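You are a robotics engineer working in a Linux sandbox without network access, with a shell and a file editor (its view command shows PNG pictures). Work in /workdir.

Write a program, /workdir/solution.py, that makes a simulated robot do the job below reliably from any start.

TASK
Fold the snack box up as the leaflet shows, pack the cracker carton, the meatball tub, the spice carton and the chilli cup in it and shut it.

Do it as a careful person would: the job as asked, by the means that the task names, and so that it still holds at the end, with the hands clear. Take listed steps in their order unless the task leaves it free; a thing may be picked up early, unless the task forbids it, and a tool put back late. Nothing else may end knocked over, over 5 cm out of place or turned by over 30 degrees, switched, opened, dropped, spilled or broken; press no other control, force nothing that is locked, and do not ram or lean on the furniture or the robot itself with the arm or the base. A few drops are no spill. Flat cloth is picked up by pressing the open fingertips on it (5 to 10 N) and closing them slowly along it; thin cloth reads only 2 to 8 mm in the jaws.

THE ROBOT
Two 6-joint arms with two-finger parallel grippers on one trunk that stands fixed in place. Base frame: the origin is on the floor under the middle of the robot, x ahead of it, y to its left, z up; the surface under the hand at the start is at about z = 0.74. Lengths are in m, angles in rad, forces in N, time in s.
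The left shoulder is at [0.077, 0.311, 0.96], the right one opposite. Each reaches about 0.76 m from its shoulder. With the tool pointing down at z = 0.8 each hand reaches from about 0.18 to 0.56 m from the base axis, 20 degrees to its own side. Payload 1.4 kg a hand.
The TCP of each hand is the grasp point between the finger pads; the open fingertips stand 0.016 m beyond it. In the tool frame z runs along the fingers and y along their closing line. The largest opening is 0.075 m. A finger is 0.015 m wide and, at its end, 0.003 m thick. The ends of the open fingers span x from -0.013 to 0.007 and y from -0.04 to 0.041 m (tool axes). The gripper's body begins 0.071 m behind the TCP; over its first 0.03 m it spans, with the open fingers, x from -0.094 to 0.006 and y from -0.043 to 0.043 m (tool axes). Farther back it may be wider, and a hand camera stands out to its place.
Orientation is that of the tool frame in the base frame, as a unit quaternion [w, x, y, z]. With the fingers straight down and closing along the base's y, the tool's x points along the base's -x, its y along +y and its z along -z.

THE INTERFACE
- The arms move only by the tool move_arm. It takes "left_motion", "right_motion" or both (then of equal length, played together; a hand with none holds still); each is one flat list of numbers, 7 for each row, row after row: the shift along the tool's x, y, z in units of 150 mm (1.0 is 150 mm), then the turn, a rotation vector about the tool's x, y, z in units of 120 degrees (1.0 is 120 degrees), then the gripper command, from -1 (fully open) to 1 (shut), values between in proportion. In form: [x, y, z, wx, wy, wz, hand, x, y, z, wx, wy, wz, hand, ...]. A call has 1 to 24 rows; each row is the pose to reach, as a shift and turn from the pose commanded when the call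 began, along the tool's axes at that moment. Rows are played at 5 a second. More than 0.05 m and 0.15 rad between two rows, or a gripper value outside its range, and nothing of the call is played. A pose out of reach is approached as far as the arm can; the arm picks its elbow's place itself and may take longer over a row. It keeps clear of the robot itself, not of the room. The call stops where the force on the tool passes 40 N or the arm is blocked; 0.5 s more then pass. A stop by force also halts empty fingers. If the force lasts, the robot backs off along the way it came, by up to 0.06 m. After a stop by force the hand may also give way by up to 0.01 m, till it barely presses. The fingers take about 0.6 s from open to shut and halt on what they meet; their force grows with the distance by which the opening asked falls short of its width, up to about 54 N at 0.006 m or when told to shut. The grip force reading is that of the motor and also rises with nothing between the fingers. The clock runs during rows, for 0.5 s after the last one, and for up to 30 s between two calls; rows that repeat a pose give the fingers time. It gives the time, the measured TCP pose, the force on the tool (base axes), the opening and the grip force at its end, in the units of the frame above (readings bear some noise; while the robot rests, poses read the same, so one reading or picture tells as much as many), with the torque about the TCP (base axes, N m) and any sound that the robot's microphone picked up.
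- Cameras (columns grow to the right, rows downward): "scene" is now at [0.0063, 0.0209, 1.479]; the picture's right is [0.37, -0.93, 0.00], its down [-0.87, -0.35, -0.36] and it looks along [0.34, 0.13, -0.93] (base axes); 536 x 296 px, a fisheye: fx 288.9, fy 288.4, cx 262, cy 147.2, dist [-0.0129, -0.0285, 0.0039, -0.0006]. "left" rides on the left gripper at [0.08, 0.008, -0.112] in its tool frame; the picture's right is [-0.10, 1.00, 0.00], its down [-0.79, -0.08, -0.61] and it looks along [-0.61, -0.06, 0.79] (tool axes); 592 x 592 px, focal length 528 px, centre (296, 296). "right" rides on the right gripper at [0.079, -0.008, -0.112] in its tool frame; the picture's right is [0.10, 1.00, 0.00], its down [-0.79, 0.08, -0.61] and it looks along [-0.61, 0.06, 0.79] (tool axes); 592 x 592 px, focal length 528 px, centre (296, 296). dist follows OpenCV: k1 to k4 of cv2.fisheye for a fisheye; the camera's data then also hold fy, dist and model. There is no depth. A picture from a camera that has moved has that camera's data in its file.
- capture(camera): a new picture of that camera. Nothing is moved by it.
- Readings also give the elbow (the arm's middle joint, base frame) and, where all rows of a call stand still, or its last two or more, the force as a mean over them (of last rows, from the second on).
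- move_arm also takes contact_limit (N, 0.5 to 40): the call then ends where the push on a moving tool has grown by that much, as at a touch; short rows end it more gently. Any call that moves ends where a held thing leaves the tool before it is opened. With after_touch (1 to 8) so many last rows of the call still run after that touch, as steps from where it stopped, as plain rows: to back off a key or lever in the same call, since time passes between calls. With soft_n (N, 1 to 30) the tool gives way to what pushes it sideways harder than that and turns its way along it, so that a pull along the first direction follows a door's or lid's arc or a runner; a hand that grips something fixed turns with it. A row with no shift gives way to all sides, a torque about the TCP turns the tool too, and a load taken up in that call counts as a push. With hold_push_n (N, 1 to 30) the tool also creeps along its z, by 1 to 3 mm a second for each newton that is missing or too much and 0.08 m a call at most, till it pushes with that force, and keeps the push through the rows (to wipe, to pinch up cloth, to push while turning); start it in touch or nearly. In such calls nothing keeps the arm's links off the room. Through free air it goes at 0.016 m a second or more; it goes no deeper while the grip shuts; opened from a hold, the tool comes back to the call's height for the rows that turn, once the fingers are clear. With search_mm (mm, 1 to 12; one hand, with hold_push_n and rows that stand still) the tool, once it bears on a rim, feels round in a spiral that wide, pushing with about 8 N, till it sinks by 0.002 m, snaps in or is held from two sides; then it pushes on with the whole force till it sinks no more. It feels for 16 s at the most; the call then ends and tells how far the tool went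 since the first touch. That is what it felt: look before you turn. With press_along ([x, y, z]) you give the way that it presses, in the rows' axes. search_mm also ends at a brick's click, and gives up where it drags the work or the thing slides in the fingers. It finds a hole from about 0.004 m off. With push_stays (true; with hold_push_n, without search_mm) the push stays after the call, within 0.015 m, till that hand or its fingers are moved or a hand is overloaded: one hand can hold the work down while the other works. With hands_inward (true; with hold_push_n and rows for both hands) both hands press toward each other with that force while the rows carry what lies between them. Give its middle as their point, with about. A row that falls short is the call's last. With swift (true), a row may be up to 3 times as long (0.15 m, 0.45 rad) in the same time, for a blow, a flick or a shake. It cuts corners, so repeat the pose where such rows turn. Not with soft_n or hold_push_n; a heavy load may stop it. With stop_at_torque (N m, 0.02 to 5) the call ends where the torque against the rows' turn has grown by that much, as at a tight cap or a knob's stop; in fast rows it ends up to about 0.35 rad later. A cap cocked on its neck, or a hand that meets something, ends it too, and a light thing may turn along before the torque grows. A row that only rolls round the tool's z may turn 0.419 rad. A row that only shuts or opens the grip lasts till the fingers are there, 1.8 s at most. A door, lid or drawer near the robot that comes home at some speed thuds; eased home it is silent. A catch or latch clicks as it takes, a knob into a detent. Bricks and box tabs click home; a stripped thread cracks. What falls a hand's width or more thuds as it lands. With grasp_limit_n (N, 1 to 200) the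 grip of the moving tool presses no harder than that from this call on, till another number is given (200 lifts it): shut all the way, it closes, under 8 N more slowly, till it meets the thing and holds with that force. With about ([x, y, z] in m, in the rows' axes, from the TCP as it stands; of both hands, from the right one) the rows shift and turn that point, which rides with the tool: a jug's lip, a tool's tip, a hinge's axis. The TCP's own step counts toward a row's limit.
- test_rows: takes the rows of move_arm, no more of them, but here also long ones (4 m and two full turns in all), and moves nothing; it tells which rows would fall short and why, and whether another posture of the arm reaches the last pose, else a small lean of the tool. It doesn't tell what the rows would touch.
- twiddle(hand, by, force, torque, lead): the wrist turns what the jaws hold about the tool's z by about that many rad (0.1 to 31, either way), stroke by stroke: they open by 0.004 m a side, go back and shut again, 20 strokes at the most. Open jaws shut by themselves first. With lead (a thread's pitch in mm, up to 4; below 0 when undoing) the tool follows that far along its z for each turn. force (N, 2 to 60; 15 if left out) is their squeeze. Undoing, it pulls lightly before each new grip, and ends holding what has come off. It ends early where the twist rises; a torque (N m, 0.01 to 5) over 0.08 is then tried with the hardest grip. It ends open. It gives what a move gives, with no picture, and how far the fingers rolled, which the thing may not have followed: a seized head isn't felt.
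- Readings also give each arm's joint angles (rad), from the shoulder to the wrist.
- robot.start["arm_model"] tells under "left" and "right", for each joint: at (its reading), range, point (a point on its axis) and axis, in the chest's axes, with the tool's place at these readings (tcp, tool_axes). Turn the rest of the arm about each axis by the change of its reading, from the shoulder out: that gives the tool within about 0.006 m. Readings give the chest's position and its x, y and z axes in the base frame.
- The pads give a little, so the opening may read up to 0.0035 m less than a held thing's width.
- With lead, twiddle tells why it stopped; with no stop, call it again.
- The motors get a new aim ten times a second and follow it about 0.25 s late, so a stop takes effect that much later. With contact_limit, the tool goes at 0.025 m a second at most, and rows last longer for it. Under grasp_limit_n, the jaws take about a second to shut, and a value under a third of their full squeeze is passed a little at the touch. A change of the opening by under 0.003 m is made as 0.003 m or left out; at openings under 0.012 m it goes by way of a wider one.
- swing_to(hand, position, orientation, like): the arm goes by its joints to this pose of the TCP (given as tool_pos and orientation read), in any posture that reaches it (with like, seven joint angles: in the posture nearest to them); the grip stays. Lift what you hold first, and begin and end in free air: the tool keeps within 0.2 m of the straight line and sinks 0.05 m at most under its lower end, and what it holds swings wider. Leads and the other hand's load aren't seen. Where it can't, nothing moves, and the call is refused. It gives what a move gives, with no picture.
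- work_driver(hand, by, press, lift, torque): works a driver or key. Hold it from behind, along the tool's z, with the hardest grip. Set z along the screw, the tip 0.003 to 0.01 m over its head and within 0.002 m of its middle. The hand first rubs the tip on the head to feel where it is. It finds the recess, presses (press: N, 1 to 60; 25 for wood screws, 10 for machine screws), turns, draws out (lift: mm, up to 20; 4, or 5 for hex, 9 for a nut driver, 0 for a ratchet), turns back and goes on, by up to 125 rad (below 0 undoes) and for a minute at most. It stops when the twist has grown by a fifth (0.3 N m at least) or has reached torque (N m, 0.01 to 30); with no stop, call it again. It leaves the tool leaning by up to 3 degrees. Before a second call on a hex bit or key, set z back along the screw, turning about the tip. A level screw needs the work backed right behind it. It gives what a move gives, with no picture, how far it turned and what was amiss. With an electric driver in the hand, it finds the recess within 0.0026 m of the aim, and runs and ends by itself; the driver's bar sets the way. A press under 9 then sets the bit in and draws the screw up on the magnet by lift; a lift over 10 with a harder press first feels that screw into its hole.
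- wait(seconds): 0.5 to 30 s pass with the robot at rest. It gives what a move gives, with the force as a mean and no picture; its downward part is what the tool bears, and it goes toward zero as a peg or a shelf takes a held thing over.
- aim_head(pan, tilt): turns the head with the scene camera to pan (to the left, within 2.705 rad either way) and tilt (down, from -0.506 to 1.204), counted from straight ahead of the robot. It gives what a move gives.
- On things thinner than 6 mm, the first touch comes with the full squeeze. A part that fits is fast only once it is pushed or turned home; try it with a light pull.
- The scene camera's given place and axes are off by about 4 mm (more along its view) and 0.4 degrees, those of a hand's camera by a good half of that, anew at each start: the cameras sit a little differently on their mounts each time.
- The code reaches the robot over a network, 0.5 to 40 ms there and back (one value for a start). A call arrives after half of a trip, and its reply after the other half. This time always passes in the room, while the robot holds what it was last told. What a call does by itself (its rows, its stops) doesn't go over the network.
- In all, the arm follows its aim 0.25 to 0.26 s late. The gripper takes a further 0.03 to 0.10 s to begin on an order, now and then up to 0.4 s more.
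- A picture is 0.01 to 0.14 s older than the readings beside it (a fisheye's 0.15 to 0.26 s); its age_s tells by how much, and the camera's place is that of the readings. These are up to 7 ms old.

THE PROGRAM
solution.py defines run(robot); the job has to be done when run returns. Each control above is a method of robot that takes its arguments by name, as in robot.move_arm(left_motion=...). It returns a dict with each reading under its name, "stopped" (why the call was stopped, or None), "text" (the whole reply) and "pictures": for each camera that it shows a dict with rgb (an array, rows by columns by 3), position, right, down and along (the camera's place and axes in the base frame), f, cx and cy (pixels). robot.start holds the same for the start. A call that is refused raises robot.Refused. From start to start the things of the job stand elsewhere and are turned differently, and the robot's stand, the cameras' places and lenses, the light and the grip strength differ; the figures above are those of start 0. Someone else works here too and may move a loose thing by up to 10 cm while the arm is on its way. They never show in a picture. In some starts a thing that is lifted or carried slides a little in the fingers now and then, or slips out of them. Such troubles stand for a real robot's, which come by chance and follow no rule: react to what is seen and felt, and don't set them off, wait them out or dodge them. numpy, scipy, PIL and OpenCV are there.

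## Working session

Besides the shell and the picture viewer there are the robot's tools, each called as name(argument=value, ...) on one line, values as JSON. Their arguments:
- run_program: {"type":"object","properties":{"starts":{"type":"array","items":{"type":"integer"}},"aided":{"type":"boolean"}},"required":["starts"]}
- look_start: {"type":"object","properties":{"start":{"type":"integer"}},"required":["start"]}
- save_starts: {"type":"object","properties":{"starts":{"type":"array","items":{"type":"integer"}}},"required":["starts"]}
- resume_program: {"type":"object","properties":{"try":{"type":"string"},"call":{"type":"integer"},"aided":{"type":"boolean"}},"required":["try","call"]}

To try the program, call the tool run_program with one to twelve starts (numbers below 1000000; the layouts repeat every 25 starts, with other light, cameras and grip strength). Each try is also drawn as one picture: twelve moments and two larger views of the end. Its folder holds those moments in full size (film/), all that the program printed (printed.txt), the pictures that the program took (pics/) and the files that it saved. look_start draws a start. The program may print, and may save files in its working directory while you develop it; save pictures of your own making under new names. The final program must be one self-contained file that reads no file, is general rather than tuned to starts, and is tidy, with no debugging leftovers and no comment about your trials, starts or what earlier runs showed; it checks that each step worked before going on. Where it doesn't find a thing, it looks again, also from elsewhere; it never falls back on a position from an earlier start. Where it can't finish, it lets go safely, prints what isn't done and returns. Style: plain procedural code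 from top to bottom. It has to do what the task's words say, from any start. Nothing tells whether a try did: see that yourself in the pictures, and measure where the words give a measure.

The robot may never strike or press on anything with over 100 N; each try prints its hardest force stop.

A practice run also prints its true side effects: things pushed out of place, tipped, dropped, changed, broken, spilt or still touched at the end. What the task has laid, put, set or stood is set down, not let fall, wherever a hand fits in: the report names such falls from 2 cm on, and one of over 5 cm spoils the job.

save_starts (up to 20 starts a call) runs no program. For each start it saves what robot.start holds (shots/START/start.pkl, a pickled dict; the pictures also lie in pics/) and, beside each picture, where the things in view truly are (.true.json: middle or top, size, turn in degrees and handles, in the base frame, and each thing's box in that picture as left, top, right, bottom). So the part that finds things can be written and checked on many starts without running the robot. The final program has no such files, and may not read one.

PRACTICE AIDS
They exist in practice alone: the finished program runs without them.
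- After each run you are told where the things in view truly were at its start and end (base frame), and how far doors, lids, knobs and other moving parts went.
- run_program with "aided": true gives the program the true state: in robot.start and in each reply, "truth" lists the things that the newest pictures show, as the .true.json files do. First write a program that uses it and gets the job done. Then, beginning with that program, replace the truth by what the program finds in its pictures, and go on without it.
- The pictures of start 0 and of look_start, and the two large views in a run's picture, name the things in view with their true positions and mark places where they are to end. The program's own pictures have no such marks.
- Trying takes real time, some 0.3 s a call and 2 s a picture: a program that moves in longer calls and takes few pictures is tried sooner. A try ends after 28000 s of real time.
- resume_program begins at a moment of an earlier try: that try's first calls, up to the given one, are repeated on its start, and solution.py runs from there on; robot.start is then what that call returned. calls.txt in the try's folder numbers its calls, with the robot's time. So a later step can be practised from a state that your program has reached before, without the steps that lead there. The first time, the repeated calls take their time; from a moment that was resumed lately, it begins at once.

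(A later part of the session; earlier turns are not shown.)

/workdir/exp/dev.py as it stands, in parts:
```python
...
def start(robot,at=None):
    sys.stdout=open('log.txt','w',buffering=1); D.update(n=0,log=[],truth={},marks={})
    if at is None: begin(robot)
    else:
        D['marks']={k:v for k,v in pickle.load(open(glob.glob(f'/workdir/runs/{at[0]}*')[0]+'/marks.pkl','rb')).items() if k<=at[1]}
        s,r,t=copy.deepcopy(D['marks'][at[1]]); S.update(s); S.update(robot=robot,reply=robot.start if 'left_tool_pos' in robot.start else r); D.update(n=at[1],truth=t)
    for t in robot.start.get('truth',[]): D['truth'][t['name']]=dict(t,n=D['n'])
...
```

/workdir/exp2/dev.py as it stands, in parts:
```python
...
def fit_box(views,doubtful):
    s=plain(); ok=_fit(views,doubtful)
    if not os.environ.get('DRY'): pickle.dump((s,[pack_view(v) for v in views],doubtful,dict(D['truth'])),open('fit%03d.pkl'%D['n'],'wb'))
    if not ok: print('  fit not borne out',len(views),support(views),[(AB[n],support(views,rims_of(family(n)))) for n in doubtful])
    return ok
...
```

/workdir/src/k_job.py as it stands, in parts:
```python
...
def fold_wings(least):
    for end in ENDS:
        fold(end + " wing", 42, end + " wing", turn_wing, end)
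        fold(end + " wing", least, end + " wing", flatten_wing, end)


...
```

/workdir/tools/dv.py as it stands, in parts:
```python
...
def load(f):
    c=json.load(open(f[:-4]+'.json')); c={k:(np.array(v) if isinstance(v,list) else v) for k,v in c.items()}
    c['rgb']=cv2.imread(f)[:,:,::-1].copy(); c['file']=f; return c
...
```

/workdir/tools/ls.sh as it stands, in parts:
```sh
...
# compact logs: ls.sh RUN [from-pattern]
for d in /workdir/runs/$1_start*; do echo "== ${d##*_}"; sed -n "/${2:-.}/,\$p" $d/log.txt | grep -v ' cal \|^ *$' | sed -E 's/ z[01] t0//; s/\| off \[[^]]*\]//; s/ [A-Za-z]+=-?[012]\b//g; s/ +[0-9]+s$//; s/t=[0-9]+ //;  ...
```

run_program(starts=[0,5,8,15,18,23], aided=true)

```text
start 0: the program ran to its end; ended at 1941 s after 1002 calls; force stops 0; side effects: goods board was pushed out of place; picture: runs/102_start0/film.png
truly, at the start (base frame, m): snack box middle [0.38, -0.217, 0.742], turned 157.0 degrees; cracker carton middle [0.411, 0.238, 0.761], turned 27.0 degrees; snack box inside top [0.38, -0.219, 0.743], turned 157.0 degrees; meatball tub middle [0.452, 0.028, 0.763], turned 27.0 degrees; spice carton middle [0.392, 0.144, 0.761], turned 27.0 degrees; chilli cup middle [0.489, 0.12, 0.761], turned 27.0 degrees; snack box right front ear middle [0.315, -0.073, 0.741], turned to -0.0 degrees (shut 90.0, open 0.0); snack box right side middle [0.273, -0.172, 0.741], turned to 0.0 degrees (shut 90.0, open 0.0); snack box front wall middle [0.422, -0.119, 0.742], turned to 0.0 degrees (shut 90.0, open 0.0); snack box wall top middle [0.432, -0.094, 0.742], turned to -0.0 degrees (shut 90.0, open 0.0); snack box right back ear middle [0.232, -0.27, 0.741], turned to 0.0 degrees (shut 90.0, open 0.0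); snack box inner wall middle [0.443, -0.068, 0.741], turned to -0.0 degrees (shut 90.0, open 0.0); snack box back wall middle [0.339, -0.315, 0.742], turned to -0.0 degrees (shut 90.0, open 0.0); goods board middle [0.437, 0.133, 0.746], turned 27.0 degrees; snack box left front ear middle [0.529, -0.163, 0.742], turned to -0.0 degrees (shut 90.0, open 0.0); snack box right lid wing middle [0.201, -0.37, 0.741], turned to 0.0 degrees (shut 90.0, open 0.0)
truly, at the end (base frame, m): snack box middle [0.379, -0.143, 0.741], turned -177.0 degrees; cracker carton middle [0.34, -0.176, 0.755], turned -87.0 degrees; snack box inside top [0.379, -0.145, 0.743], turned -177.0 degrees; meatball tub middle [0.417, -0.18, 0.756], turned -10.0 degrees; spice carton middle [0.418, -0.113, 0.754], turned 3.0 degrees; chilli cup middle [0.337, -0.116, 0.755], turned -23.0 degrees
truly, parts that move: snack box right front ear turns from 90 (shut) to 0 (open) degrees: -0 at the start, -12.7 to 114.7 on the way, 89.6 at the end; snack box right side turns from 90 (shut) to 0 (open) degrees: 0 at the start, 0 to 142.8 on the way, 89.7 at the end; snack box front wall turns from 90 (shut) to 0 (open) degrees: 0 at the start, -1.9 to 90.9 on the way, 89.5 at the end; snack box wall top turns from 90 (shut) to 0 (open) degrees: -0 at the start, -0.3 to 98.1 on the way, 82.6 at the end; snack box right back ear turns from 90 (shut) to 0 (open) degrees: 0 at the start, -12.9 to 172 on the way, 89.5 at the end; snack box inner wall turns from 90 (shut) to 0 (open) degrees: -0 at the start, -0.1 to 108.1 on the way, 96.5 at the end; snack box back wall turns from 90 (shut) to 0 (open) degrees: -0 at the start, -2.5 to 90.5 on the way, 87.6 at the end; snack box left front ear turns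 from 90 (shut) to 0 (open) degrees: -0 at the start, -13.7 to 115.4 on the way, 89.6 at the end

start 5: the program ran to its end; ended at 1945 s after 948 calls; force stops 0; side effects: none; picture: runs/102_start5/film.png
truly, at the start (base frame, m): snack box middle [0.527, -0.183, 0.741], turned 151.0 degrees; cracker carton middle [0.509, 0.14, 0.761], turned 173.0 degrees; snack box inside top [0.527, -0.184, 0.743], turned 151.0 degrees; meatball tub middle [0.593, 0.336, 0.762], turned 173.0 degrees; spice carton middle [0.578, 0.207, 0.76], turned 173.0 degrees; chilli cup middle [0.511, 0.281, 0.761], turned 173.0 degrees; snack box right side middle [0.426, -0.127, 0.741], turned to 0.0 degrees (shut 90.0, open 0.0); snack box right back ear middle [0.375, -0.219, 0.741], turned to 0.0 degrees (shut 90.0, open 0.0); snack box right front ear middle [0.478, -0.033, 0.741], turned to -0.0 degrees (shut 90.0, open 0.0); snack box right lid wing middle [0.333, -0.316, 0.741], turned to 0.0 degrees (shut 90.0, open 0.0); snack box back wall middle [0.476, -0.276, 0.741], turned to -0.0 degrees (shut 90.0, open 0.0); snack box front wall middle [0.579, -0.09, 0.741], turned to -0.0 degrees (shut 90.0, open 0.0); snack box wall top middle [0.592, -0.065, 0.741], turned to -0.0 degrees (shut 90.0, open 0.0); snack box inner wall middle [0.606, -0.041, 0.741], turned to 0.0 degrees (shut 90.0, open 0.0); snack box lid middle [0.427, -0.364, 0.741], turned to 0.0 degrees (shut 90.0, open 0.0); snack box left side middle [0.629, -0.239, 0.741], turned to 0.0 degrees (shut 90.0, open 0.0)
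truly, at the end (base frame, m): snack box middle [0.373, -0.161, 0.741], turned -176.0 degrees; cracker carton middle [0.337, -0.196, 0.755], turned 93.0 degrees; snack box inside top [0.373, -0.163, 0.743], turned -176.0 degrees; meatball tub middle [0.414, -0.193, 0.756], turned 65.0 degrees; spice carton middle [0.414, -0.129, 0.754], turned 94.0 degrees; chilli cup middle [0.333, -0.13, 0.755], turned 154.0 degrees; snack box lid flap middle [0.382, -0.32, 0.929], turned to 56.1 degrees (shut 90.0, open 0.0); snack box left lid wing middle [0.467, -0.286, 0.85], turned to 92.0 degrees (shut 90.0, open 0.0); snack box lid middle [0.382, -0.308, 0.841], turned to 38.7 degrees (shut 90.0, open 0.0); snack box right lid wing middle [0.294, -0.296, 0.85], turned to 90.0 degrees (shut 90.0, open 0.0); snack box left back ear middle [0.442, -0.235, 0.766], turned to 91.5 degrees (shut 90.0, open 0.0); snack box back wall middle [0.379, -0.263, 0.755], turned to 33.0 degrees (shut 90.0, open 0.0); snack box left side middle [0.464, -0.156, 0.766], turned to 89.3 degrees (shut 90.0, open 0.0); snack box right back ear middle [0.313, -0.243, 0.767], turned to 91.5 degrees (shut 90.0, open 0.0); snack box wall top middle [0.368, -0.083, 0.791], turned to 80.8 degrees (shut 90.0, open 0.0); snack box right side middle [0.281, -0.167, 0.766], turned to 88.8 degrees (shut 90.0, open 0.0)
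truly, parts that move: snack box right side turns from 90 (shut) to 0 (open) degrees: 0 at the start, 0 to 141 on the way, 88.8 at the end; snack box right back ear turns from 90 (shut) to 0 (open) degrees: 0 at the start, -8.7 to 172 on the way, 91.5 at the end; snack box right front ear turns from 90 (shut) to 0 (open) degrees: -0 at the start, -8.7 to 115 on the way, 89.6 at the end; snack box right lid wing turns from 90 (shut) to 0 (open) degrees: 0 at the start, -0.3 to 171.2 on the way, 90 at the end; snack box back wall turns from 90 (shut) to 0 (open) degrees: -0 at the start, -2.3 to 74.2 on the way, 33 at the end; snack box front wall turns from 90 (shut) to 0 (open) degrees: -0 at the start, -1.7 to 90.6 on the way, 89.5 at the end; snack box wall top turns from 90 (shut) to 0 (open) degrees: -0 at the start, -0.2 to 96.5 on the way, 80.8 at the end; snack box inner wall turns from 90 (shut) to 0 (open) degrees: 0 at the start, 0 to 108.9 on the way, 98.2 at the end

start 8: the program ran to its end; ended at 2536 s after 1182 calls; force stops 0; side effects: none; picture: runs/102_start8/film.png
truly, at the start (base frame, m): snack box middle [0.458, -0.253, 0.741], turned -170.0 degrees; cracker carton middle [0.439, 0.182, 0.761], turned 70.0 degrees; snack box inside top [0.458, -0.255, 0.743], turned -170.0 degrees; meatball tub middle [0.611, 0.056, 0.762], turned 70.0 degrees; spice carton middle [0.489, 0.1, 0.76], turned 70.0 degrees; chilli cup middle [0.575, 0.148, 0.761], turned 70.0 degrees; snack box right front ear middle [0.324, -0.168, 0.741], turned to -0.0 degrees (shut 90.0, open 0.0); snack box right side middle [0.343, -0.274, 0.741], turned to 0.0 degrees (shut 90.0, open 0.0); snack box wall top middle [0.434, -0.121, 0.741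], turned to -0.0 degrees (shut 90.0, open 0.0); snack box front wall middle [0.439, -0.149, 0.741], turned to -0.0 degrees (shut 90.0, open 0.0); snack box inner wall middle [0.429, -0.094, 0.741], turned to -0.0 degrees (shut 90.0, open 0.0); snack box right back ear middle [0.362, -0.378, 0.741], turned to 0.0 degrees (shut 90.0, open 0.0); goods board middle [0.529, 0.123, 0.746], turned 70.0 degrees; snack box left front ear middle [0.553, -0.127, 0.741], turned to -0.0 degrees (shut 90.0, open 0.0); snack box back wall middle [0.477, -0.358, 0.741], turned to -0.0 degrees (shut 90.0, open 0.0); snack box left side middle [0.572, -0.232, 0.741], turned to 0.0 degrees (shut 90.0, open 0.0)
truly, at the end (base frame, m): snack box middle [0.379, -0.166, 0.741], turned -177.0 degrees; cracker carton middle [0.338, -0.194, 0.755], turned -88.0 degrees; snack box inside top [0.379, -0.167, 0.743], turned -177.0 degrees; meatball tub middle [0.418, -0.193, 0.756], turned 20.0 degrees; spice carton middle [0.418, -0.132, 0.754], turned 2.0 degrees; chilli cup middle [0.339, -0.13, 0.755], turned 17.0 degrees; snack box lid flap middle [0.386, -0.306, 0.943], turned to -16.9 degrees (shut 90.0, open 0.0); snack box lid middle [0.385, -0.292, 0.848], turned to 47.4 degrees (shut 90.0, open 0.0); snack box right lid wing middle [0.299, -0.278, 0.853], turned to 94.3 degrees (shut 90.0, open 0.0); snack box left lid wing middle [0.469, -0.269, 0.853], turned to 95.3 degrees (shut 90.0, open 0.0); snack box right back ear middle [0.318, -0.247, 0.766], turned to 89.7 degrees (shut 90.0, open 0.0); snack box back wall middle [0.384, -0.267, 0.757], turned to 37.9 degrees (shut 90.0, open 0.0); snack box left back ear middle [0.446, -0.241, 0.766], turned to 89.7 degrees (shut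 90.0, open 0.0); snack box right side middle [0.287, -0.17, 0.766], turned to 89.3 degrees (shut 90.0, open 0.0); snack box wall top middle [0.375, -0.087, 0.791], turned to 82.7 degrees (shut 90.0, open 0.0); snack box left side middle [0.47, -0.161, 0.766], turned to 90.4 degrees (shut 90.0, open 0.0)
truly, parts that move: snack box right front ear turns from 90 (shut) to 0 (open) degrees: -0 at the start, -11.6 to 115.5 on the way, 89.6 at the end; snack box right side turns from 90 (shut) to 0 (open) degrees: 0 at the start, 0 to 142.1 on the way, 89.3 at the end; snack box wall top turns from 90 (shut) to 0 (open) degrees: -0 at the start, -0.1 to 96.2 on the way, 82.7 at the end; snack box front wall turns from 90 (shut) to 0 (open) degrees: -0 at the start, -1 to 90.6 on the way, 89.5 at the end; snack box inner wall turns from 90 (shut) to 0 (open) degrees: -0 at the start, -0 to 109 on the way, 96.4 at the end; snack box right back ear turns from 90 (shut) to 0 (open) degrees: 0 at the start, -11.8 to 172 on the way, 89.7 at the end; snack box left front ear turns from 90 (shut) to 0 (open) degrees: -0 at the start, -12.8 to 115.9 on the way, 89.6 at the end; snack box back wall turns from 90 (shut) to 0 (open) degrees: -0 at the start, -2.2 to 90.6 on the way, 37.9 at the end

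start 15: the program ran to its end; ended at 2397 s after 1157 calls; force stops 1, the hardest at 40 N; side effects: none; picture: runs/102_start15/film.png
truly, at the start (base frame, m): snack box middle [0.413, -0.307, 0.741], turned 157.0 degrees; cracker carton middle [0.474, -0.013, 0.761], turned -169.0 degrees; snack box inside top [0.412, -0.308, 0.743], turned 157.0 degrees; meatball tub middle [0.495, 0.199, 0.762], turned -169.0 degrees; spice carton middle [0.519, 0.072, 0.76], turned -169.0 degrees; chilli cup middle [0.433, 0.122, 0.761], turned -169.0 degrees; snack box right side middle [0.306, -0.262, 0.741], turned to 0.0 degrees (shut 90.0, open 0.0); snack box right front ear middle [0.348, -0.163, 0.741], turned to -0.0 degrees (shut 90.0, open 0.0); snack box right back ear middle [0.265, -0.359, 0.741], turned to 0.0 degrees (shut 90.0, open 0.0); snack box front wall middle [0.454, -0.209, 0.741], turned to -0.0 degrees (shut 90.0, open 0.0); snack box wall top middle [0.465, -0.183, 0.741], turned to -0.0 degrees (shut 90.0, open 0.0); snack box inner wall middle [0.476, -0.158, 0.741], turned to 0.0 degrees (shut 90.0, open 0.0); snack box back wall middle [0.372, -0.405, 0.741], turned to -0.0 degrees (shut 90.0, open 0.0); snack box left side middle [0.52, -0.352, 0.741], turned to 0.0 degrees (shut 90.0, open 0.0); snack box right lid wing middle [0.234, -0.46, 0.741], turned to 0.0 degrees (shut 90.0, open 0.0); snack box left front ear middle [0.562, -0.253, 0.741], turned to -0.0 degrees (shut 90.0, open 0.0)
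truly, at the end (base frame, m): snack box middle [0.38, -0.199, 0.741], turned 163.0 degrees; cracker carton middle [0.319, -0.21, 0.755], turned 63.0 degrees; snack box inside top [0.38, -0.2, 0.743], turned 163.0 degrees; meatball tub middle [0.4, -0.246, 0.756], turned 111.0 degrees; spice carton middle [0.424, -0.181, 0.754], turned 87.0 degrees; chilli cup middle [0.349, -0.151, 0.755], turned 137.0 degrees; snack box lid flap middle [0.324, -0.38, 0.918], turned to -17.9 degrees (shut 90.0, open 0.0); snack box left lid wing middle [0.428, -0.357, 0.839], turned to 72.0 degrees (shut 90.0, open 0.0); snack box lid middle [0.335, -0.345, 0.83], turned to 52.0 degrees (shut 90.0, open 0.0); snack box right lid wing middle [0.255, -0.302, 0.839], turned to 84.8 degrees (shut 90.0, open 0.0); snack box left back ear middle [0.418, -0.292, 0.766], turned to 90.4 degrees (shut 90.0, open 0.0); snack box back wall middle [0.349, -0.299, 0.749], turned to 18.8 degrees (shut 90.0, open 0.0); snack box left side middle [0.468, -0.226, 0.766], turned to 90.0 degrees (shut 90.0, open 0.0); snack box right back ear middle [0.296, -0.255, 0.766], turned to 88.5 degrees (shut 90.0, open 0.0); snack box wall top middle [0.404, -0.124, 0.791], turned to 84.0 degrees (shut 90.0, open 0.0); snack box left front ear middle [0.463, -0.142, 0.766], turned to 89.6 degrees (shut 90.0, open 0.0)
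truly, parts that move: snack box right side turns from 90 (shut) to 0 (open) degrees: 0 at the start, -0.4 to 143.1 on the way, 89.4 at the end; snack box right front ear turns from 90 (shut) to 0 (open) degrees: -0 at the start, -13 to 114.4 on the way, 89.6 at the end; snack box right back ear turns from 90 (shut) to 0 (open) degrees: 0 at the start, -13.2 to 172 on the way, 88.5 at the end; snack box front wall turns from 90 (shut) to 0 (open) degrees: -0 at the start, -0.9 to 91.2 on the way, 89.4 at the end; snack box wall top turns from 90 (shut) to 0 (open) degrees: -0 at the start, -0.1 to 97.6 on the way, 84 at the end; snack box inner wall turns from 90 (shut) to 0 (open) degrees: 0 at the start, 0 to 105.1 on the way, 95.1 at the end; snack box back wall turns from 90 (shut) to 0 (open) degrees: -0 at the start, -1.8 to 90.6 on the way, 18.8 at the end; snack box left side turns from 90 (shut) to 0 (open) degrees: 0 at the start, 0 to 142.2 on the way, 90 at the end

start 18: the program ran to its end; ended at 1320 s after 736 calls; force stops 1, the hardest at 40 N; side effects: none; picture: runs/102_start18/film.png
truly, at the start (base frame, m): snack box middle [0.496, -0.228, 0.741], turned 167.0 degrees; cracker carton middle [0.488, 0.103, 0.761], turned 96.0 degrees; snack box inside top [0.495, -0.23, 0.743], turned 167.0 degrees; meatball tub middle [0.698, 0.064, 0.762], turned 96.0 degrees; spice carton middle [0.569, 0.051, 0.76], turned 96.0 degrees; chilli cup middle [0.626, 0.133, 0.761], turned 96.0 degrees; snack box right side middle [0.382, -0.203, 0.741], turned to 0.0 degrees (shut 90.0, open 0.0); snack box right front ear middle [0.406, -0.098, 0.741], turned to -0.0 degrees (shut 90.0, open 0.0); snack box right back ear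 middle [0.36, -0.307, 0.741], turned to 0.0 degrees (shut 90.0, open 0.0); snack box front wall middle [0.519, -0.125, 0.741], turned to -0.0 degrees (shut 90.0, open 0.0); snack box wall top middle [0.525, -0.098, 0.741], turned to -0.0 degrees (shut 90.0, open 0.0); snack box back wall middle [0.473, -0.332, 0.741], turned to -0.0 degrees (shut 90.0, open 0.0); snack box inner wall middle [0.531, -0.071, 0.741], turned to 0.0 degrees (shut 90.0, open 0.0); snack box right lid wing middle [0.347, -0.411, 0.741], turned to 0.0 degrees (shut 90.0, open 0.0); snack box left side middle [0.609, -0.254, 0.741], turned to 0.0 degrees (shut 90.0, open 0.0); snack box lid middle [0.451, -0.431, 0.741], turned to 0.0 degrees (shut 90.0, open 0.0)
truly, at the end (base frame, m): snack box middle [0.379, -0.195, 0.742], turned -179.0 degrees; cracker carton middle [0.519, 0.056, 0.761], turned 95.0 degrees; snack box inside top [0.379, -0.197, 0.743], turned -179.0 degrees; meatball tub middle [0.698, 0.064, 0.762], turned 96.0 degrees; spice carton middle [0.569, 0.051, 0.76], turned 96.0 degrees; chilli cup middle [0.626, 0.133, 0.761], turned 96.0 degrees; snack box right side middle [0.283, -0.197, 0.766], turned to 78.3 degrees (shut 90.0, open 0.0); snack box inner wall middle [0.378, -0.101, 0.805], turned to 26.7 degrees (shut 90.0, open 0.0); snack box right front ear middle [0.31, -0.113, 0.771], turned to 78.4 degrees (shut 90.0, open 0.0); snack box wall top middle [0.377, -0.084, 0.783], turned to 52.0 degrees (shut 90.0, open 0.0); snack box front wall middle [0.378, -0.099, 0.761], turned to 51.7 degrees (shut 90.0, open 0.0); snack box right back ear middle [0.285, -0.303, 0.765], turned to -0.6 degrees (shut 90.0, open 0.0); snack box left front ear middle [0.445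, -0.111, 0.771], turned to 79.4 degrees (shut 90.0, open 0.0); snack box back wall middle [0.381, -0.302, 0.742], turned to -0.0 degrees (shut 90.0, open 0.0); snack box left side middle [0.475, -0.194, 0.766], turned to 79.8 degrees (shut 90.0, open 0.0); snack box left back ear middle [0.477, -0.299, 0.766], turned to -0.5 degrees (shut 90.0, open 0.0)
truly, parts that move: snack box right side turns from 90 (shut) to 0 (open) degrees: 0 at the start, 0 to 141.1 on the way, 78.3 at the end; snack box right front ear turns from 90 (shut) to 0 (open) degrees: -0 at the start, -8.8 to 122.3 on the way, 78.4 at the end; snack box right back ear turns from 90 (shut) to 0 (open) degrees: 0 at the start, -8.9 to 0.7 on the way, -0.6 at the end; snack box front wall turns from 90 (shut) to 0 (open) degrees: -0 at the start, -2 to 91 on the way, 51.7 at the end; snack box wall top turns from 90 (shut) to 0 (open) degrees: -0 at the start, -0.5 to 92.1 on the way, 52 at the end; snack box back wall turns from 90 (shut) to 0 (open) degrees: -0 at the start, -1.9 to 2.1 on the way, -0 at the end; snack box inner wall turns from 90 (shut) to 0 (open) degrees: 0 at the start, -0.2 to 52.1 on the way, 26.7 at the end; snack box right lid wing turns from 90 (shut) to 0 (open) degrees: 0 at the start, 0 to 0.1 on the way, 0.1 at the end

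start 23: the program ran to its end; ended at 2920 s after 1305 calls; force stops 1, the hardest at 40 N; side effects: goods board was pushed out of place; picture: runs/102_start23/film.png
truly, at the start (base frame, m): snack box middle [0.412, -0.288, 0.741], turned 179.0 degrees; cracker carton middle [0.489, 0.187, 0.761], turned 2.0 degrees; snack box inside top [0.412, -0.289, 0.743], turned 179.0 degrees; meatball tub middle [0.436, -0.02, 0.762], turned 2.0 degrees; spice carton middle [0.432, 0.11, 0.76], turned 2.0 degrees; chilli cup middle [0.509, 0.048, 0.761], turned 2.0 degrees; snack box right front ear middle [0.299, -0.177, 0.741], turned to -0.0 degrees (shut 90.0, open 0.0); snack box right side middle [0.296, -0.285, 0.741], turned to 0.0 degrees (shut 90.0, open 0.0); snack box front wall middle [0.415, -0.182, 0.741], turned to -0.0 degrees (shut 90.0, open 0.0); snack box wall top middle [0.415, -0.154, 0.741], turned to -0.0 degrees (shut 90.0, open 0.0); snack box inner wall middle [0.416, -0.126, 0.741], turned to 0.0 degrees (shut 90.0, open 0.0); snack box right back ear middle [0.293, -0.391, 0.741], turned to 0.0 degrees (shut 90.0, open 0.0); snack box left front ear middle [0.531, -0.183, 0.741], turned to -0.0 degrees (shut 90.0, open 0.0); snack box back wall middle [0.409, -0.394, 0.741], turned to -0.0 degrees (shut 90.0, open 0.0); snack box left side middle [0.528, -0.291, 0.741], turned to 0.0 degrees (shut 90.0, open 0.0); goods board middle [0.468, 0.081, 0.746], turned 2.0 degrees
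truly, at the end (base frame, m): snack box middle [0.408, -0.053, 0.741], turned -164.0 degrees; cracker carton middle [0.366, -0.085, 0.755], turned -72.0 degrees; snack box inside top [0.408, -0.054, 0.743], turned -164.0 degrees; meatball tub middle [0.453, -0.074, 0.756], turned -20.0 degrees; spice carton middle [0.44, -0.009, 0.754], turned 15.0 degrees; chilli cup middle [0.355, -0.014, 0.755], turned -40.0 degrees
truly, parts that move: snack box right front ear turns from 90 (shut) to 0 (open) degrees: -0 at the start, -13.1 to 115.9 on the way, 89.6 at the end; snack box right side turns from 90 (shut) to 0 (open) degrees: 0 at the start, 0 to 143.1 on the way, 89.7 at the end; snack box front wall turns from 90 (shut) to 0 (open) degrees: -0 at the start, -1.5 to 90.8 on the way, 89.5 at the end; snack box wall top turns from 90 (shut) to 0 (open) degrees: -0 at the start, -0.1 to 97.3 on the way, 81.1 at the end; snack box inner wall turns from 90 (shut) to 0 (open) degrees: 0 at the start, 0 to 110 on the way, 97.9 at the end; snack box right back ear turns from 90 (shut) to 0 (open) degrees: 0 at the start, -13.3 to 172 on the way, 91.1 at the end; snack box left front ear turns from 90 (shut) to 0 (open) degrees: -0 at the start, -13.2 to 116 on the way, 89.6 at the end; snack box back wall turns from 90 (shut) to 0 (open) degrees: -0 at the start, -2.3 to 91.2 on the way, 36.4 at the end
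```

```bash
cd /workdir; cat > tools/ls2.py <<'E'
"ls2.py RUN [starts]: one line per attempt with only what changed; troubles kept"
import sys,glob,re
for d in sorted(glob.glob(f'/workdir/runs/{sys.argv[1]}_start*'),key=lambda d:int(d.split('start')[-1])):
    if len(sys.argv)>2 and sys.argv[2]!='-' and d.split('start')[-1] not in sys.argv[2].split(','): continue
    lo=int(sys.argv[3]) if len(sys.argv)>3 else 0; hi=int(sys.argv[4]) if len(sys.argv)>4 else 1e9
    print('==',d.split('_')[-1]); was={}; out=[]; n=0
    for l in open(d+'/log.txt'):
        l=l.strip(); m=re.match(r'(?:# |>> )?(\d+) ',l)
        if m: n=int(m[1])
        if not l or ' cal ' in l or ' packed ' in l or 'not borne' in l and not l.startswith('#') and 't=' not in l: continue
        m=re.search(r'(\d+) t=\d+ (.*?)box (\S+ \S+ y\S+) z\S+ t\S+( \| off \[(.*?)\] (\{.*\})?)?',l)
        if m:
            A={k:int(v) for k,v in re.findall(r'(\w+)=(-?\d+)',m[2])}; ch=' '.join(f'{k}{A.get(k,0)}' for k in {**was,**A} if abs(A.get(k,0)-was.get(k,0))>2); was={k:(A.get(k,0) if abs(A.get(k,0)-was.get(k,0))>2 else was.get(k,0)) for k in {**was,**A}}
            off=[float(x) for x in m[5].split()] if m[5] else [0]; err={k:v for k,v in eval(m[6] or '{}').items() if abs(v)>6}
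            l=l[:m.start()]+ch+(' @'+m[3] if re.search('carry|slide|END',l) else '')+(' OFF%s'%off if max(map(abs,off))>4 else '')+(' ERR%s'%err if err else '')
        if ' sight ' in l:
            s=re.search(r'sight (\w+) (\S+)(.*)',l); e=re.search(r'err \[(.*?)\]',l)
            if float(s[2])>0.66 and e and max(abs(float(x)) for x in e[1].split())<5: continue
        l=re.sub(r'\[.*?\] ?(?=.*@)','',l) if re.search('carry|slide',l) else l
        l=re.sub(r'fit not borne out.*?\]','?',l).replace('Trying again: the','T:').replace('# ','').replace("'",'').replace('front_','f').replace('back_','b').replace('flatten_','fl_').replace('turn_','t_').replace('raise_','r_')
        if lo<=n<=hi and 'heard: click' not in l: out.append(re.sub(r' +',' ',l)[:150])
    print(' ; '.join(out))
E
python3 tools/ls2.py 102 0,5,18
```

```text
== start0
6 survey edge 195 board low -41 leaflet [ 541.3 -493.4] [628.7 -82.6] box [ 373.5 -226.1 -23. ] box 380 -217 y-23 z1 t0 ; 35 slide @399 -263 y-7 ; 94 slide @403 -272 y-2 ; 183 lift_side near Sn20 ; 218 r_side near Sn80 ; 244 carry @379 -274 y0 ; 259 lift_side far Sf21 ; 290 r_side far Eff-3 Sf80 Ebf-3 ; 316 t_fear far Eff76 ; 341 t_fear near Efn75 ; 366 r_fwall Sn75 FW44 ; 392 carry @375 -195 y0 ; 407 roll_fwall ; Sn89 Eff80 Efn90 Sf89 WT81 FW90 IW98 ERR{Efn: -14} ; 462 t_bear far Eff90 Ebf75 ; 487 fl_bear far Sf92 ; 507 carry @376 -203 y0 ; 522 fl_bear far Ebf92 ; 542 t_bear near Ebn75 ; 566 fl_bear near Ebn92 ; 586 r_bwall BW29 ; 603 r_lid BW23 L12 LF9 OFF[-37.3, -123.4, 10.4] ERR{BW: 7} ; CHEAT pose ; 628 carry @376 -202 y0 ; 643 r_lid BW31 L41 ; 669 carry @378 -191 y-17 ; 686 t_wing far Wf54 ; 713 fl_wing far Wf92 ; 737 carry @428 -181 y-3 ; 755 t_wing near LF0 Wn54 ; 782 fl_wing near Wn91 ; 808 t_flap LF56 ; 834 carry @379 -152 y3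 ; 890 sight spi 0.50 z9 t0 ; 892 sight spi 0.45 z9 t0 ; 896 sight spi 0.49 z9 t0 ; 898 sight spi 0.61 z9 t0 err [ 1.4 -3.2 -0. ] ; 937 shut_lid BW88 L95 LF85 ERR{LF: 10} ; END @379 -143 y3
== start5
6 survey edge 297 board low 87 leaflet [ 680.8 -394. ] [739.2 22. ] box [ 530.7 -183. -29.1] box 527 -183 y-29 z0 t0 ; 37 slide [ 473. -235. 0.] ; >> 58 bring_to:51>slide:92>work:327 stopped in row 1 (left hand): the arm was blocked (hand on something outside); the commanded pose is now the m ; T: left or right arm stopped: stopped in row 1 (left hand): the arm was blocked (hand on something outside); the commanded pose is now the measured on ;  ; 71 slide @495 -235 y-10 ; 117 slide @486 -237 y-6 ; 206 lift_side near Sn18 ; 241 r_side near Sn78 ; 267 carry @375 -238 y0 ; 282 lift_side far Sf21 ; 312 r_side far Sf80 ; 337 t_fear far Eff76 ; 361 t_fear near Efn76 ; 385 r_fwall Sn74 FW44 ; 411 carry @371 -202 y0 ; 426 roll_fwall ; Sn89 Eff80 Efn90 Sf89 WT81 FW90 IW98 ERR{Efn: -13} ; 479 t_bear far Eff90 Ebf75 ; 503 fl_bear far Ebf93 ; 523 t_bear near Ebn75 ; 547 fl_bear near Ebn93 ; 567 r_bwall BW28 ; 585 r_lid BW35 L39 ; 611 carry @371 -199 y-18 ; 628 t_wing far Wf53 ; 657 fl_wing far Wf92 ; 680 carry @424 -192 y-3 ; 697 t_wing near BW32 Wn54 ; 725 fl_wing near Wn90 ; 749 t_flap LF56 ; 773 carry @373 -161 y4 ; 795 sight cra 0.61 z9 t0 err [-0.8 -2.7 0. ] ; 870 shut_lid T: box is not where it was ;  ; 884 shut_lid T: box is not where it was ;  ; 900 shut_lid T: box is not where it was ;  ; 914 shut_lid T: box is not where it was ;  ; 931 shut_lid T: box is not where it was ;  ; Stopped because the lid does not stay shut - not done: shutting it ; END @373 -161 y4
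== start18
6 survey edge 288 board low -10 leaflet [ 645.8 -562. ] [ 704.2 -146. ] box [ 486.1 -231.1 -12.8] box 496 -228 y-13 z0 t0 ; 36 slide @488 -245 y-5 ; 77 slide @487 -245 y-5 ; 114 slide @486 -245 y-5 ; 201 lift_side near Sn15 ; 236 r_side near ; >> 249 r_side:67 stopped in row 8 (right hand): the held thing left the tool; the commanded pose is now the measured one ; Sn31 ; 266 slide @475 -246 y1 ; 291 r_side near Sn78 ; 317 carry @386 -247 y0 ; 332 lift_side far Sf21 ; 364 r_side far Sf80 ; 390 t_fear far Eff76 ; 414 t_fear near Efn75 ; 439 r_fwall Sn74 FW45 ; 465 carry @381 -203 y0 ; 480 roll_fwall ; >> 511 roll_fwall:179>shove:349 stopped in row 1 (left hand): the force on the tool passed its limit at 40 N (the readings are from after the ; T: left or right arm stopped: stopped in row 1 (left hand): the force on the tool passed its limit at 40 N (the readings are from after the stop); the ; Sn78 WT46 FW42 IW22 ERR{WT: 12, IW: -10} ; 526 carry @385 -194 y0 ; 542 roll_fwall Trying again: what the left hand pushes does not give way ; Eff79 Efn78 WT52 FW52 IW26 ; 588 roll_fwall Trying again: what the left hand pushes does not give way ;  ERR{WT: 8, IW: -9} ; 636 roll_fwall Trying again: what the left hand pushes does not give way ;  ERR{IW: -8} ; 684 roll_fwall Trying again: what the left hand pushes does not give way ;  ; Stopped because the front wall does not stay rolled - not done: folding it up, packing the goods, shutting it ; END @379 -195 y1
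```

```bash
cd /workdir; sed -i "s/l=re.sub(r'fit not borne/l=re.sub(r'stopped in row \\\\d+ |; the commanded pose.*| \\\\(the readings are.*| \\\\(hand on something.*|the (left|right|left or right) arm stopped.*','',l); l=re.sub(r'fit not borne/" tools/ls2.py; python3 tools/ls2.py 102 8,15,23
```

```text
== start8
6 survey edge 294 board low -8 leaflet [ 727.3 -551.9] [ 712.7 -132.1] box [ 458.7 -256.9 10. ] box 458 -253 y10 z0 t0 ; 36 slide @467 -242 y2 ; 125 lift_side near Sn18 ; 160 r_side near Sn79 ; 186 carry @380 -243 y0 ; 201 lift_side far Sf21 ; 233 r_side far Sf80 ; 261 t_fear far Eff76 ; 285 t_fear near Efn76 ; 310 r_fwall Sn75 WT12 FW43 ; 336 carry @370 -197 y0 ; 351 roll_fwall T: box is not where it was ;  ERR{Ebn: -7} ; 372 roll_fwall T: box is not where it was ;  ; 394 roll_fwall ; Sn89 Efn90 Sf89 WT81 FW90 IW98 ERR{Efn: -13} ; 449 t_bear far Ebf75 ERR{Eff: 14} ; 473 fl_bear far Ebf91 ; 493 t_bear near ? ; Ebn75 ; 536 fl_bear near ; >> 537 fl_bear:221>flatten:113>arrive:17>swing:109 right hand out of reach, approached as far as the arm can: row 18 (row 18: the arm would meet the o ; Trying again:  ;  ; 549 fl_bear near ? ; Ebn93 ; 577 r_bwall ; >> 579 r_bwall:226>take:104>arrive:17>swing:109 right hand out of reach, approached as far as the arm can: row 24 (row 24: the arm would meet the othe ; >> 579 r_bwall:226>take:104>arrive:17>swing:109 the right forearm leant on something, up to 6 N ; Trying again:  ; >> 581 free_hands:27>let_go:67 left hand out of reach, approached as far as the arm can: row 1 (row 1: the arm would meet the other arm; shor ; While letting go:  ;  ; 593 r_bwall BW29 ; 610 r_lid L41 ; 637 carry @376 -193 y-17 ; 655 t_wing far Eff90 Wf54 ERR{Eff: -13} ; 683 fl_wing far Wf91 ; 708 carry @424 -186 y-3 ; 726 t_wing near Wn54 ; 755 fl_wing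 near Wn90 ; 779 t_flap LF57 BW26 ERR{LF: 102} ; 804 carry @378 -157 y3 ; 828 sight cra 0.53 z9 t0 ; 830 sight cra 0.40 z9 t0 ; 834 sight cra 0.64 z9 t0 err [ 0.7 -0.9 0.6] ; 907 shut_lid T: box is not where it was ;  ; 921 shut_lid T: box is not where it was ;  ; 937 shut_lid ? ; LOOK FAILED the pictures do not show how the box stands ; Ebn90 LF-28 Wn84 OFF[103.8, -168.4, -32.9] ERR{Sn: 30, Ebf: 8, BW: 66, L: 44, LF: 94} ; CHEAT pose ; 1022 carry Sf92 BW33 @418 -182 y-3 ERR{LF: 18} ; 1040 fl_wing near LF-17 BW36 L45 Wn94 ERR{LF: -9} ; 1065 carry @382 -165 y3 ; 1083 shut_lid T: box is not where it was ;  ; 1100 carry @375 -194 y-17 ; 1119 fl_wing far L48 Wf95 ERR{LF: 9} ; 1146 carry @379 -166 y3 ; 1163 shut_lid T: box is not where it was ;  ; Stopped because the lid does not stay shut - not done: shutting it ; END @379 -166 y3
== start15
6 survey edge 201 board low -71 leaflet [ 605.8 -520. ] [ 664.2 -104. ] box [ 413.8 -313.6 -23. ] box 413 -307 y-23 z0 t0 ; 36 slide [ 399. -308. 0.] ; >> 54 bring_to:51>slide:92>work:327 (left hand): the arm was blocked ; Trying again:  ;  ; 68 slide [ 399. -308. 0.] ; >> 87 bring_to:51>slide:92>work:327 (left hand): the arm was blocked ; Trying again:  ;  ; 101 slide @406 -308 y-6 ; 143 slide @405 -306 y-3 ; 230 lift_side near ; >> 248 lift_side:26 (right hand): the force on the tool passed its limit at 40 N ; Trying again:  ;  ; 262 lift_side near Sn21 ; 297 r_side near Sn80 ; 323 carry @380 -302 y0 ; 338 lift_side far Sf21 ; 369 r_side far Sf80 ; 395 t_fear far Eff76 ; 420 t_fear near Efn75 ; 446 r_fwall Sn75 FW47 ; 474 carry @369 -198 y0 ; 489 roll_fwall ; Sn89 Eff81 Efn90 WT81 Sf89 FW90 IW98 ERR{Efn: -13} ; 541 t_bear far Eff90 Ebf75 ; 565 fl_bear far Ebf92 ; 585 t_bear near Ebn75 ; 609 fl_bear near Ebn92 ; 629 r_bwall BW29 ; 646 r_lid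 BW33 L40 ; 672 carry @375 -192 y-18 ; 690 t_wing far Wf54 ; 716 fl_wing far Wf91 ; 740 carry @425 -184 y-3 ; 757 t_wing near L37 Wn54 ; 786 fl_wing near L40 Wn91 ; 809 t_flap LF56 ; 833 carry @373 -174 y3 ; 855 sight cra 0.45 z9 t0 ; 857 sight cra 0.62 z9 t0 err [ 0.9 0.5 -0.2] ; 930 shut_lid ? ; LOOK FAILED the pictures do not show how the box stands ; WT84 IW95 BW27 Wf72 L34 LF-14 Wn85 OFF[12.6, -91.7, 48.2] ERR{Sn: 24, Ebn: 11, Ebf: -9, BW: 79, L: 38, LF: 135, Wn: -16, Wf: 18} ; CHEAT pose ; 1014 carry [ 375. -200. -18.] ? ; Ebn87 BW52 Wf84 L58 LF-10 ERR{BW: -10, L: -20} ; 1037 fl_wing far ; >> 1043 shut_box:147>fold_wings:94>fl_wing:262>flatten:114>hold_wall:53 left hand out of reach, approached as far as the arm can: row 1 (row 1: the ar ; Trying again:  ;  ERR{Ebn: -7} ; 1056 fl_wing far ; >> 1065 shut_box:147>fold_wings:94>fl_wing:262>flatten:115 right hand out of reach, approached as far as the arm can: row 3 (row 3: the arm would meet ; >> 1065 shut_box:147>fold_wings:94>fl_wing:262>flatten:115 the left forearm leant on something, up to 11 N ; >> 1066 shut_box:147>fold_wings:94>fl_wing:262>flatten:115>recover:294>adopt:209 the left forearm leant on something, up to 10 N ; Trying again:  ; BW48 L54 ERR{Ebn: -7, Ebf: -7, Wn: -13} ; 1080 carry [ 375. -200. -18.] ? ; LOOK FAILED the pictures do not show how the box stands ; BW20 Wf72 LF-18 OFF[1.6, -162.8, -43.4] ERR{Sn: 20, Sf: 11, BW: 69, L: 25, LF: 10, Wn: -21, Wf: 10} ; CHEAT pose ; 1123 fl_wing far T: box is not where it was ;  ; 1138 fl_wing far T: box is not where it was ;  ; >> 1153 free_hands:27>let_go:67 left hand out of reach, approached as far as the arm can: row 5 (row 5: joint 4 at its end (1 is at the should ; While letting go:  ; Stopped because the far wing does not stay folded - not done: shutting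 it ; END @380 -199 y-17
== start23
6 survey edge 249 board low -63 leaflet [ 627.1 -489.9] [742.9 -86.1] box [ 415.6 -283.8 -1.2] box 412 -288 y-1 z0 t0 ; 37 slide @422 -301 y-2 ; 110 lift_side near Sn21 ; 145 r_side near Sn80 ; 171 carry @376 -304 y0 ; 186 lift_side far Sf21 ; 218 r_side far Sf80 ; 244 t_fear far Eff76 ; 268 t_fear near Efn76 ; 293 r_fwall Sn76 FW44 WT4 ; 319 carry @368 -205 y0 ; 334 roll_fwall ; Sn89 Eff80 Efn90 Sf89 FW90 WT81 IW98 ERR{Efn: -13} ; 389 t_bear far Eff90 Ebf75 ; 414 fl_bear far Ebf92 ; 434 t_bear near Ebn75 ; 458 fl_bear near Ebn92 ; 478 r_bwall BW29 ; 495 r_lid ? ; LOOK FAILED the pictures do not show how the box stands ; BW38 L58 OFF[35.4, 117.3, -0.9] ERR{Sn: -20, Ebn: 11, BW: 11, L: 16, LF: 13, Wf: 7} ; CHEAT pose ; 543 carry @373 -207 y-18 ; 561 t_wing far L55 Wf54 ; 589 fl_wing far BW35 Wf91 ; 614 carry BW29 Wf87 @420 -191 y-3 ; 632 t_wing near BW33 L50 Wn52 ; 659 fl_wing near ? ; LOOK FAILED the pictures do not show how the box stands ; BW36 L57 OFF[0.7, 7.5, -0.3] ERR{Ebn: -18, Ebf: -23, LF: 11, Wn: -20} ; 706 fl_wing near Wn90 ; 729 carry BW30 @423 -192 y-3 ; 747 t_flap ? ; LF33 ; 789 carry @420 -191 y-3 ; 806 t_flap L54 LF59 ; 833 carry @372 -174 y3 ; 877 sight mea 0.66 z9 t0 err [-1.1 0.2 -0. ] ; 928 shut_lid ; >> 950 shut_box:149>shut_lid:35>lower_lid:21 (left hand): the force on the tool passed its limit at 40 N ; T: right or left arm stopped: (left hand): the force on the tool passed its limit at 40 N ; LOOK FAILED the pictures do not show how the box stands ; L47 OFF[47.0, -103.7, 11.1] ERR{BW: 83, L: 16, LF: -65} ; CHEAT pose ; 982 carry @370 -202 y-18 ; 1000 fl_wing far L50 LF38 Wf94 ; 1023 carry @420 -193 y-3 ; 1040 fl_wing near LF34 Wn95 ; 1065 carry @380 -179 y3 ; 1081 shut_lid T: box is not where it was ;  ; 1097 shut_lid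 T: box is not where it was ;  ; 1114 shut_lid ? ; LOOK FAILED the pictures do not show how the box stands ; BW38 LF-76 OFF[47.6, -178.7, -51.2] ERR{Sn: 17, Sf: 15, Ebn: 12, Ebf: 12, BW: 60, L: 33, LF: 149} ; CHEAT pose ; 1195 carry Wf84 @380 -177 y3 ; 1213 shut_lid ? ; LOOK FAILED the pictures do not show how the box stands ; L40 LF-66 OFF[19.5, -148.0, -57.6] ERR{Sn: 11, Sf: 7, Ebn: 9, Ebf: 10, BW: 64, L: 17, LF: 88, Wn: -21, Wf: -7} ; CHEAT pose ; Stopped because the lid does not stay shut - not done: shutting it ; END @408 -53 y16
```

```bash
cd /workdir; cat > tools/mv.py <<'E'
"mv.py run : when did board, leaflet or goods move"
import sys,pickle,glob,numpy as np
for d in sorted(glob.glob(f'/workdir/runs/{sys.argv[1]}_start*')):
    L=pickle.load(open(d+'/log.pkl','rb')); was={}; o=[]
    for e in L:
        for k,t in e['truth'].items():
            if k.split()[-1] in('board','leaflet','carton','tub','cup'):
                p=np.array([*(1000*np.array(t['centre'][:2])),t['yaw']]); d_=p-was.setdefault(k,p); d_[2]=(d_[2]+180)%360-180
                if (abs(d_)>(3,3,2.5)).any():
                    was[k]=p
                    if not(k.split()[-1] in('carton','tub','cup') and ('pack' in e['where'] or 'shut' in e['where'])): o.append('%d %s %s %s'%(e['n'],k[-7:],d_.round().astype(int),'>'.join(e['where'].split('>')[-3:])))
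    print(d.split('_')[-1],' | '.join(o[:int(sys.argv[2]) if len(sys.argv)>2 else 6]))
E
python3 tools/mv.py 102 12
```

```text
start0 627  carton [-6 42 13] measure:174>snap_from:55>swing:109 | 627 all tub [42 60 13] measure:174>snap_from:55>swing:109 | 627  carton [16 41 13] measure:174>snap_from:55>swing:109 | 627 lli cup [19 65 14] measure:174>snap_from:55>swing:109 | 856 s board [17 52 13] locate:99>snap_from:55>swing:109
start15 821  carton [-1 -1 -3] turn_flap:266>crease:86 | 1057 s board [18 13  9] flatten:113>arrive:17>swing:109
start18 447  carton [ 31 -47  -1] raise_front_wall:138>swing:109
start23 759 all tub [ 0  4 -1] turn_flap:266>crease:86 | 764 all tub [ 2  4 -1] turn_flap:266>crease:90>let_go:67 | 982 s board [  0 116 -12] look:191>measure:178>swing:109 | 1281 s board [ 1 10  1] look:191>measure:178>swing:109
start5 
start8 
```

```bash
cd /workdir; python3 tools/lv.py 102 0 603 622 BW,L,LF | cut -c1-150; python3 tools/lv.py 102 23 495 512 BW,L,LF | cut -c1-150;  python3 tools/lv.py 102 5 585 602 BW,L,LF | cut -c1-150 | tail -6
```

```text
604 245>set_jaws: |r -28 -179 120 (-2 2 -2) F 0.0 -0.4 2.0 w50.2 g0 | BW=29 L=-0 LF=0 b 376 -209 -1
605 245>swing:109 |r -49 -306 121 (-4 1 -4) F 1.0 0.2 -0.0 w50.2 g0 | BW=29 L=-0 LF=0 b 376 -209 -1
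607 245>swing:109 |l -2 80 98 (-2 3 0) F 0.3 -0.3 -0.5 w0.0 g42 | BW=29 L=-0 LF=0 b 376 -209 -1
609 245>press:26 |l 1 76 70 (1 -1 2) F 0.2 -1.0 -1.0 w0.0 g42 | BW=29 L=-0 LF=0 b 376 -209 -1
610 245>press:27 |l 0 78 51 (0 1 1) F 0.1 -1.1 -12.3 w0.0 g42 | BW=29 L=-0 LF=0 b 376 -209 -1
611 245>press:28 |l 2 80 52 (2 2 1) F 0.1 -1.0 -12.5 w0.0 g42 | BW=29 L=-0 LF=0 b 376 -209 -1
612 245>take:107 |r -1 -281 104 (-1 -1 -5) F 0.8 -0.1 0.5 w50.2 g0 | BW=29 L=-0 LF=0 b 376 -209 -1
613 245>take:109 |r -0 -278 108 (-0 2 -1) F -1.7 -0.3 0.3 w2.3 g53 | BW=29 L=-0 LF=-0 b 376 -209 -1
614 246>raise_lid |r -1 -112 219 (-1 1 2) F 1.1 0.3 -1.0 w2.3 g34 | BW=75 L=9 LF=7 b 378 -208 -1
615 247>raise_lid |r 1 -157 199 (1 -1 0) F -2.0 -0.3 1.0 w2.3 g34 | BW=75 L=20 LF=16 b 367 -180 0
616 250>raise_lid |r 0 -157 198 (0 -1 -0) F -0.1 -0.1 -0.1 w30.0 g0 | BW=75 L=17 LF=10 b 370 -178 2
617 251>raise_lid |r -39 -160 223 (-1 -0 -0) F -0.4 -0.3 0.1 w30.0 g0 | BW=75 L=13 LF=10 b 367 -177 0
618 252>let_go:63 |l -25 119 4 (-0 -1 2) F 1.0 -1.1 -2.4 w0.0 g41 | BW=75 L=13 LF=10 b 367 -177 0
619 252>let_go:67 |l -28 132 47 (1 -2 0) F -0.2 0.9 0.6 w0.0 g42 | BW=75 L=13 LF=10 b 367 -177 0
496 245>set_jaws: |r -14 -137 134 (-2 -0 -1) F 0.2 0.1 0.9 w49.8 g0 | BW=29 L=-1 LF=0 b 367 -210 -5
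497 245>swing:109 |r -77 -360 166 w49.8 g0 | BW=29 L=-1 LF=0 b 367 -210 -5
498 245>swing:109 |r -46 -306 121 (-1 2 -3) F -0.7 -0.4 0.6 w49.8 g0 | BW=29 L=-1 LF=0 b 367 -210 -5
500 245>swing:109 |l -2 77 95 (-2 0 -3) F -0.1 0.7 1.1 w0.0 g39 | BW=29 L=-1 LF=0 b 367 -210 -5
502 245>press:26 |l -2 77 65 (-2 0 -3) F 0.2 0.4 0.4 w0.0 g39 | BW=29 L=-1 LF=0 b 367 -210 -5
503 245>press:27 |l -2 78 50 (-2 1 -0) F -0.0 -0.1 -11.6 w0.0 g39 | BW=29 L=-1 LF=0 b 367 -211 -5
504 245>press:28 |l -1 79 50 (1 1 0) F -0.2 -0.3 -12.1 w0.0 g39 | BW=29 L=-1 LF=0 b 367 -211 -5
505 245>take:107 |r -1 -282 109 (-1 -1 -1) F 3.4 -0.0 -1.0 w49.8 g0 | BW=29 L=-1 LF=0 b 367 -211 -5
506 245>take:109 |r -1 -281 109 (-1 -0 -0) F 1.2 0.3 -0.5 w2.3 g34 | BW=29 L=-1 LF=-0 b 367 -211 -5
507 246>raise_lid |r -0 -114 223 (-0 -1 7) F 4.3 -0.0 -3.5 w2.3 g33 | BW=29 L=10 LF=6 b 368 -211 -4
508 247>raise_lid |r 5 -156 202 (5 -0 4) F -3.8 -0.3 1.7 w2.3 g33 | BW=29 L=45 LF=2 b 371 -211 -4
509 250>raise_lid |r -1 -157 198 (-1 -1 -0) F 0.6 0.2 -0.4 w30.4 g0 | BW=29 L=40 LF=2 b 371 -211 -4
510 251>raise_lid |r -39 -159 223 (-2 1 -0) F 0.6 -0.2 -0.3 w30.4 g0 | BW=29 L=40 LF=2 b 371 -211 -4
511 252>let_go:63 |l 1 78 54 (1 -1 3) F 0.1 -0.0 -0.7 w0.0 g39 | BW=29 L=40 LF=2 b 371 -211 -4
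512 252>let_go:67 |l -4 93 93 (0 -0 -2) F -0.2 0.6 0.8 w0.0 g39 | BW=29 L=40 LF=2 b 371 -211 -4
597 246>raise_lid |r -1 -114 222 (-1 -1 5) F 5.2 0.2 -4.0 w2.2 g37 | BW=74 L=9 LF=7 b 379 -211 0
598 247>raise_lid |r 4 -157 203 (4 -1 5) F -1.0 -0.3 -0.3 w2.2 g37 | BW=74 L=41 LF=1 b 381 -211 1
599 250>raise_lid |r -0 -157 198 (-0 -1 -0) F -0.4 0.3 0.4 w30.2 g0 | BW=74 L=39 LF=1 b 381 -211 1
600 251>raise_lid |r -37 -161 223 (0 -0 0) F 0.5 -0.1 -0.5 w30.2 g0 | BW=74 L=39 LF=1 b 381 -211 1
601 252>let_go:63 |l 2 74 55 (1 -3 4) F 0.3 0.5 -0.9 w0.0 g46 | BW=74 L=39 LF=1 b 381 -211 1
602 252>let_go:67 |l -3 90 97 (0 -1 1) F 0.0 0.2 -0.1 w0.0 g46 | BW=74 L=39 LF=1 b 381 -211 1
```

```bash
cd /workdir; ls runs/102_start0/pics | grep scene.png | tr '\n' ' '; grep -n capture runs/102_start0/calls.txt | awk -F: '$1>585 && $1<630{printf $1" "}'; python3 - <<'E'
import pickle
L=pickle.load(open('/workdir/runs/102_start0/log.pkl','rb'))
for e in L:
    if 586<=e['n']<=627 and e['name']=='move_arm': print(e['n'],e['where'].split('>')[-1],[round(1000*x) for x in e['left_tool_pos']],e['left_wrist_force'],e['truth']['meatball tub']['centre'][:2]) if 'left_motion' in e['args'] else 0
E
```

```text
000_scene.png 007_scene.png 008_scene.png 045_scene.png 1042_scene.png 108_scene.png 147_scene.png 155_scene.png 215_scene.png 247_scene.png 275_scene.png 291_scene.png 324_scene.png 351_scene.png 377_scene.png 403_scene.png 430_scene.png 445_scene.png 501_scene.png 527_scene.png 548_scene.png 562_scene.png 583_scene.png 606_scene.png 627_scene.png 643_scene.png 667_scene.png 683_scene.png 708_scene.png 725_scene.png 752_scene.png 777_scene.png 794_scene.png 822_scene.png 848_scene.png 874_scene.png 890_scene.png 899_scene.png 939_scene.png 586 589 598 601 603 606 608 622 626 628 607 swing:109 [373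, -122, 852] [-2.9, 2.0, 0.3] [0.452, 0.028]
609 press:26 [376, -127, 824] [-0.8, 1.9, 2.9] [0.452, 0.028]
610 press:27 [374, -125, 805] [0.3, -0.2, 13.6] [0.452, 0.028]
611 press:28 [376, -123, 806] [3.4, -4.4, 9.1] [0.452, 0.028]
618 let_go:63 [349, -83, 756] [2.6, -0.9, 1.7] [0.452, 0.028]
619 let_go:67 [347, -70, 800] [2.9, -3.0, -2.3] [0.452, 0.028]
620 swing:109 [249, 510, 997] [-1.3, -1.4, -2.5] [0.452, 0.028]
```

```bash
cd /workdir; python3 - <<'E'
import cv2,numpy as np
ims=[cv2.imread(f'/workdir/runs/102_start0/pics/{n}_scene.png')[60:296,60:400] for n in (643,667,683)]
cv2.imwrite('/workdir/tmp/a.png',cv2.resize(np.hstack(ims),None,fx=1.2,fy=1.2))
E
grep -h time_s runs/102_start0/pics/{643,667,683}_scene.json | head; grep -n '^\(598\|622\|64[0-9]\) ' runs/102_start0/calls.txt | grep capture; head -c 600 runs/102_start0/pics/667_scene.json; cat runs/102_start0/printed.txt | head
```

```text
598:598 1143.6 s capture
622:622 1195.1 s capture
641:641 1238.1 s capture
643:643 1242.4 s capture
647:647 1252.8 s capture
649:649 1257.9 s capture
{"position": [0.0161, 0.0, 1.4836], "right": [-0.0003, -1.0, 0.0], "down": [-0.9009, 0.0003, -0.434], "along": [0.434, -0.0001, -0.9009], "f": 288.9, "cx": 262.0, "cy": 147.2, "fy": 288.4, "dist": [-0.0129, -0.0285, 0.0039, -0.0006], "model": "fisheye", "age_s": 0.249}
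```

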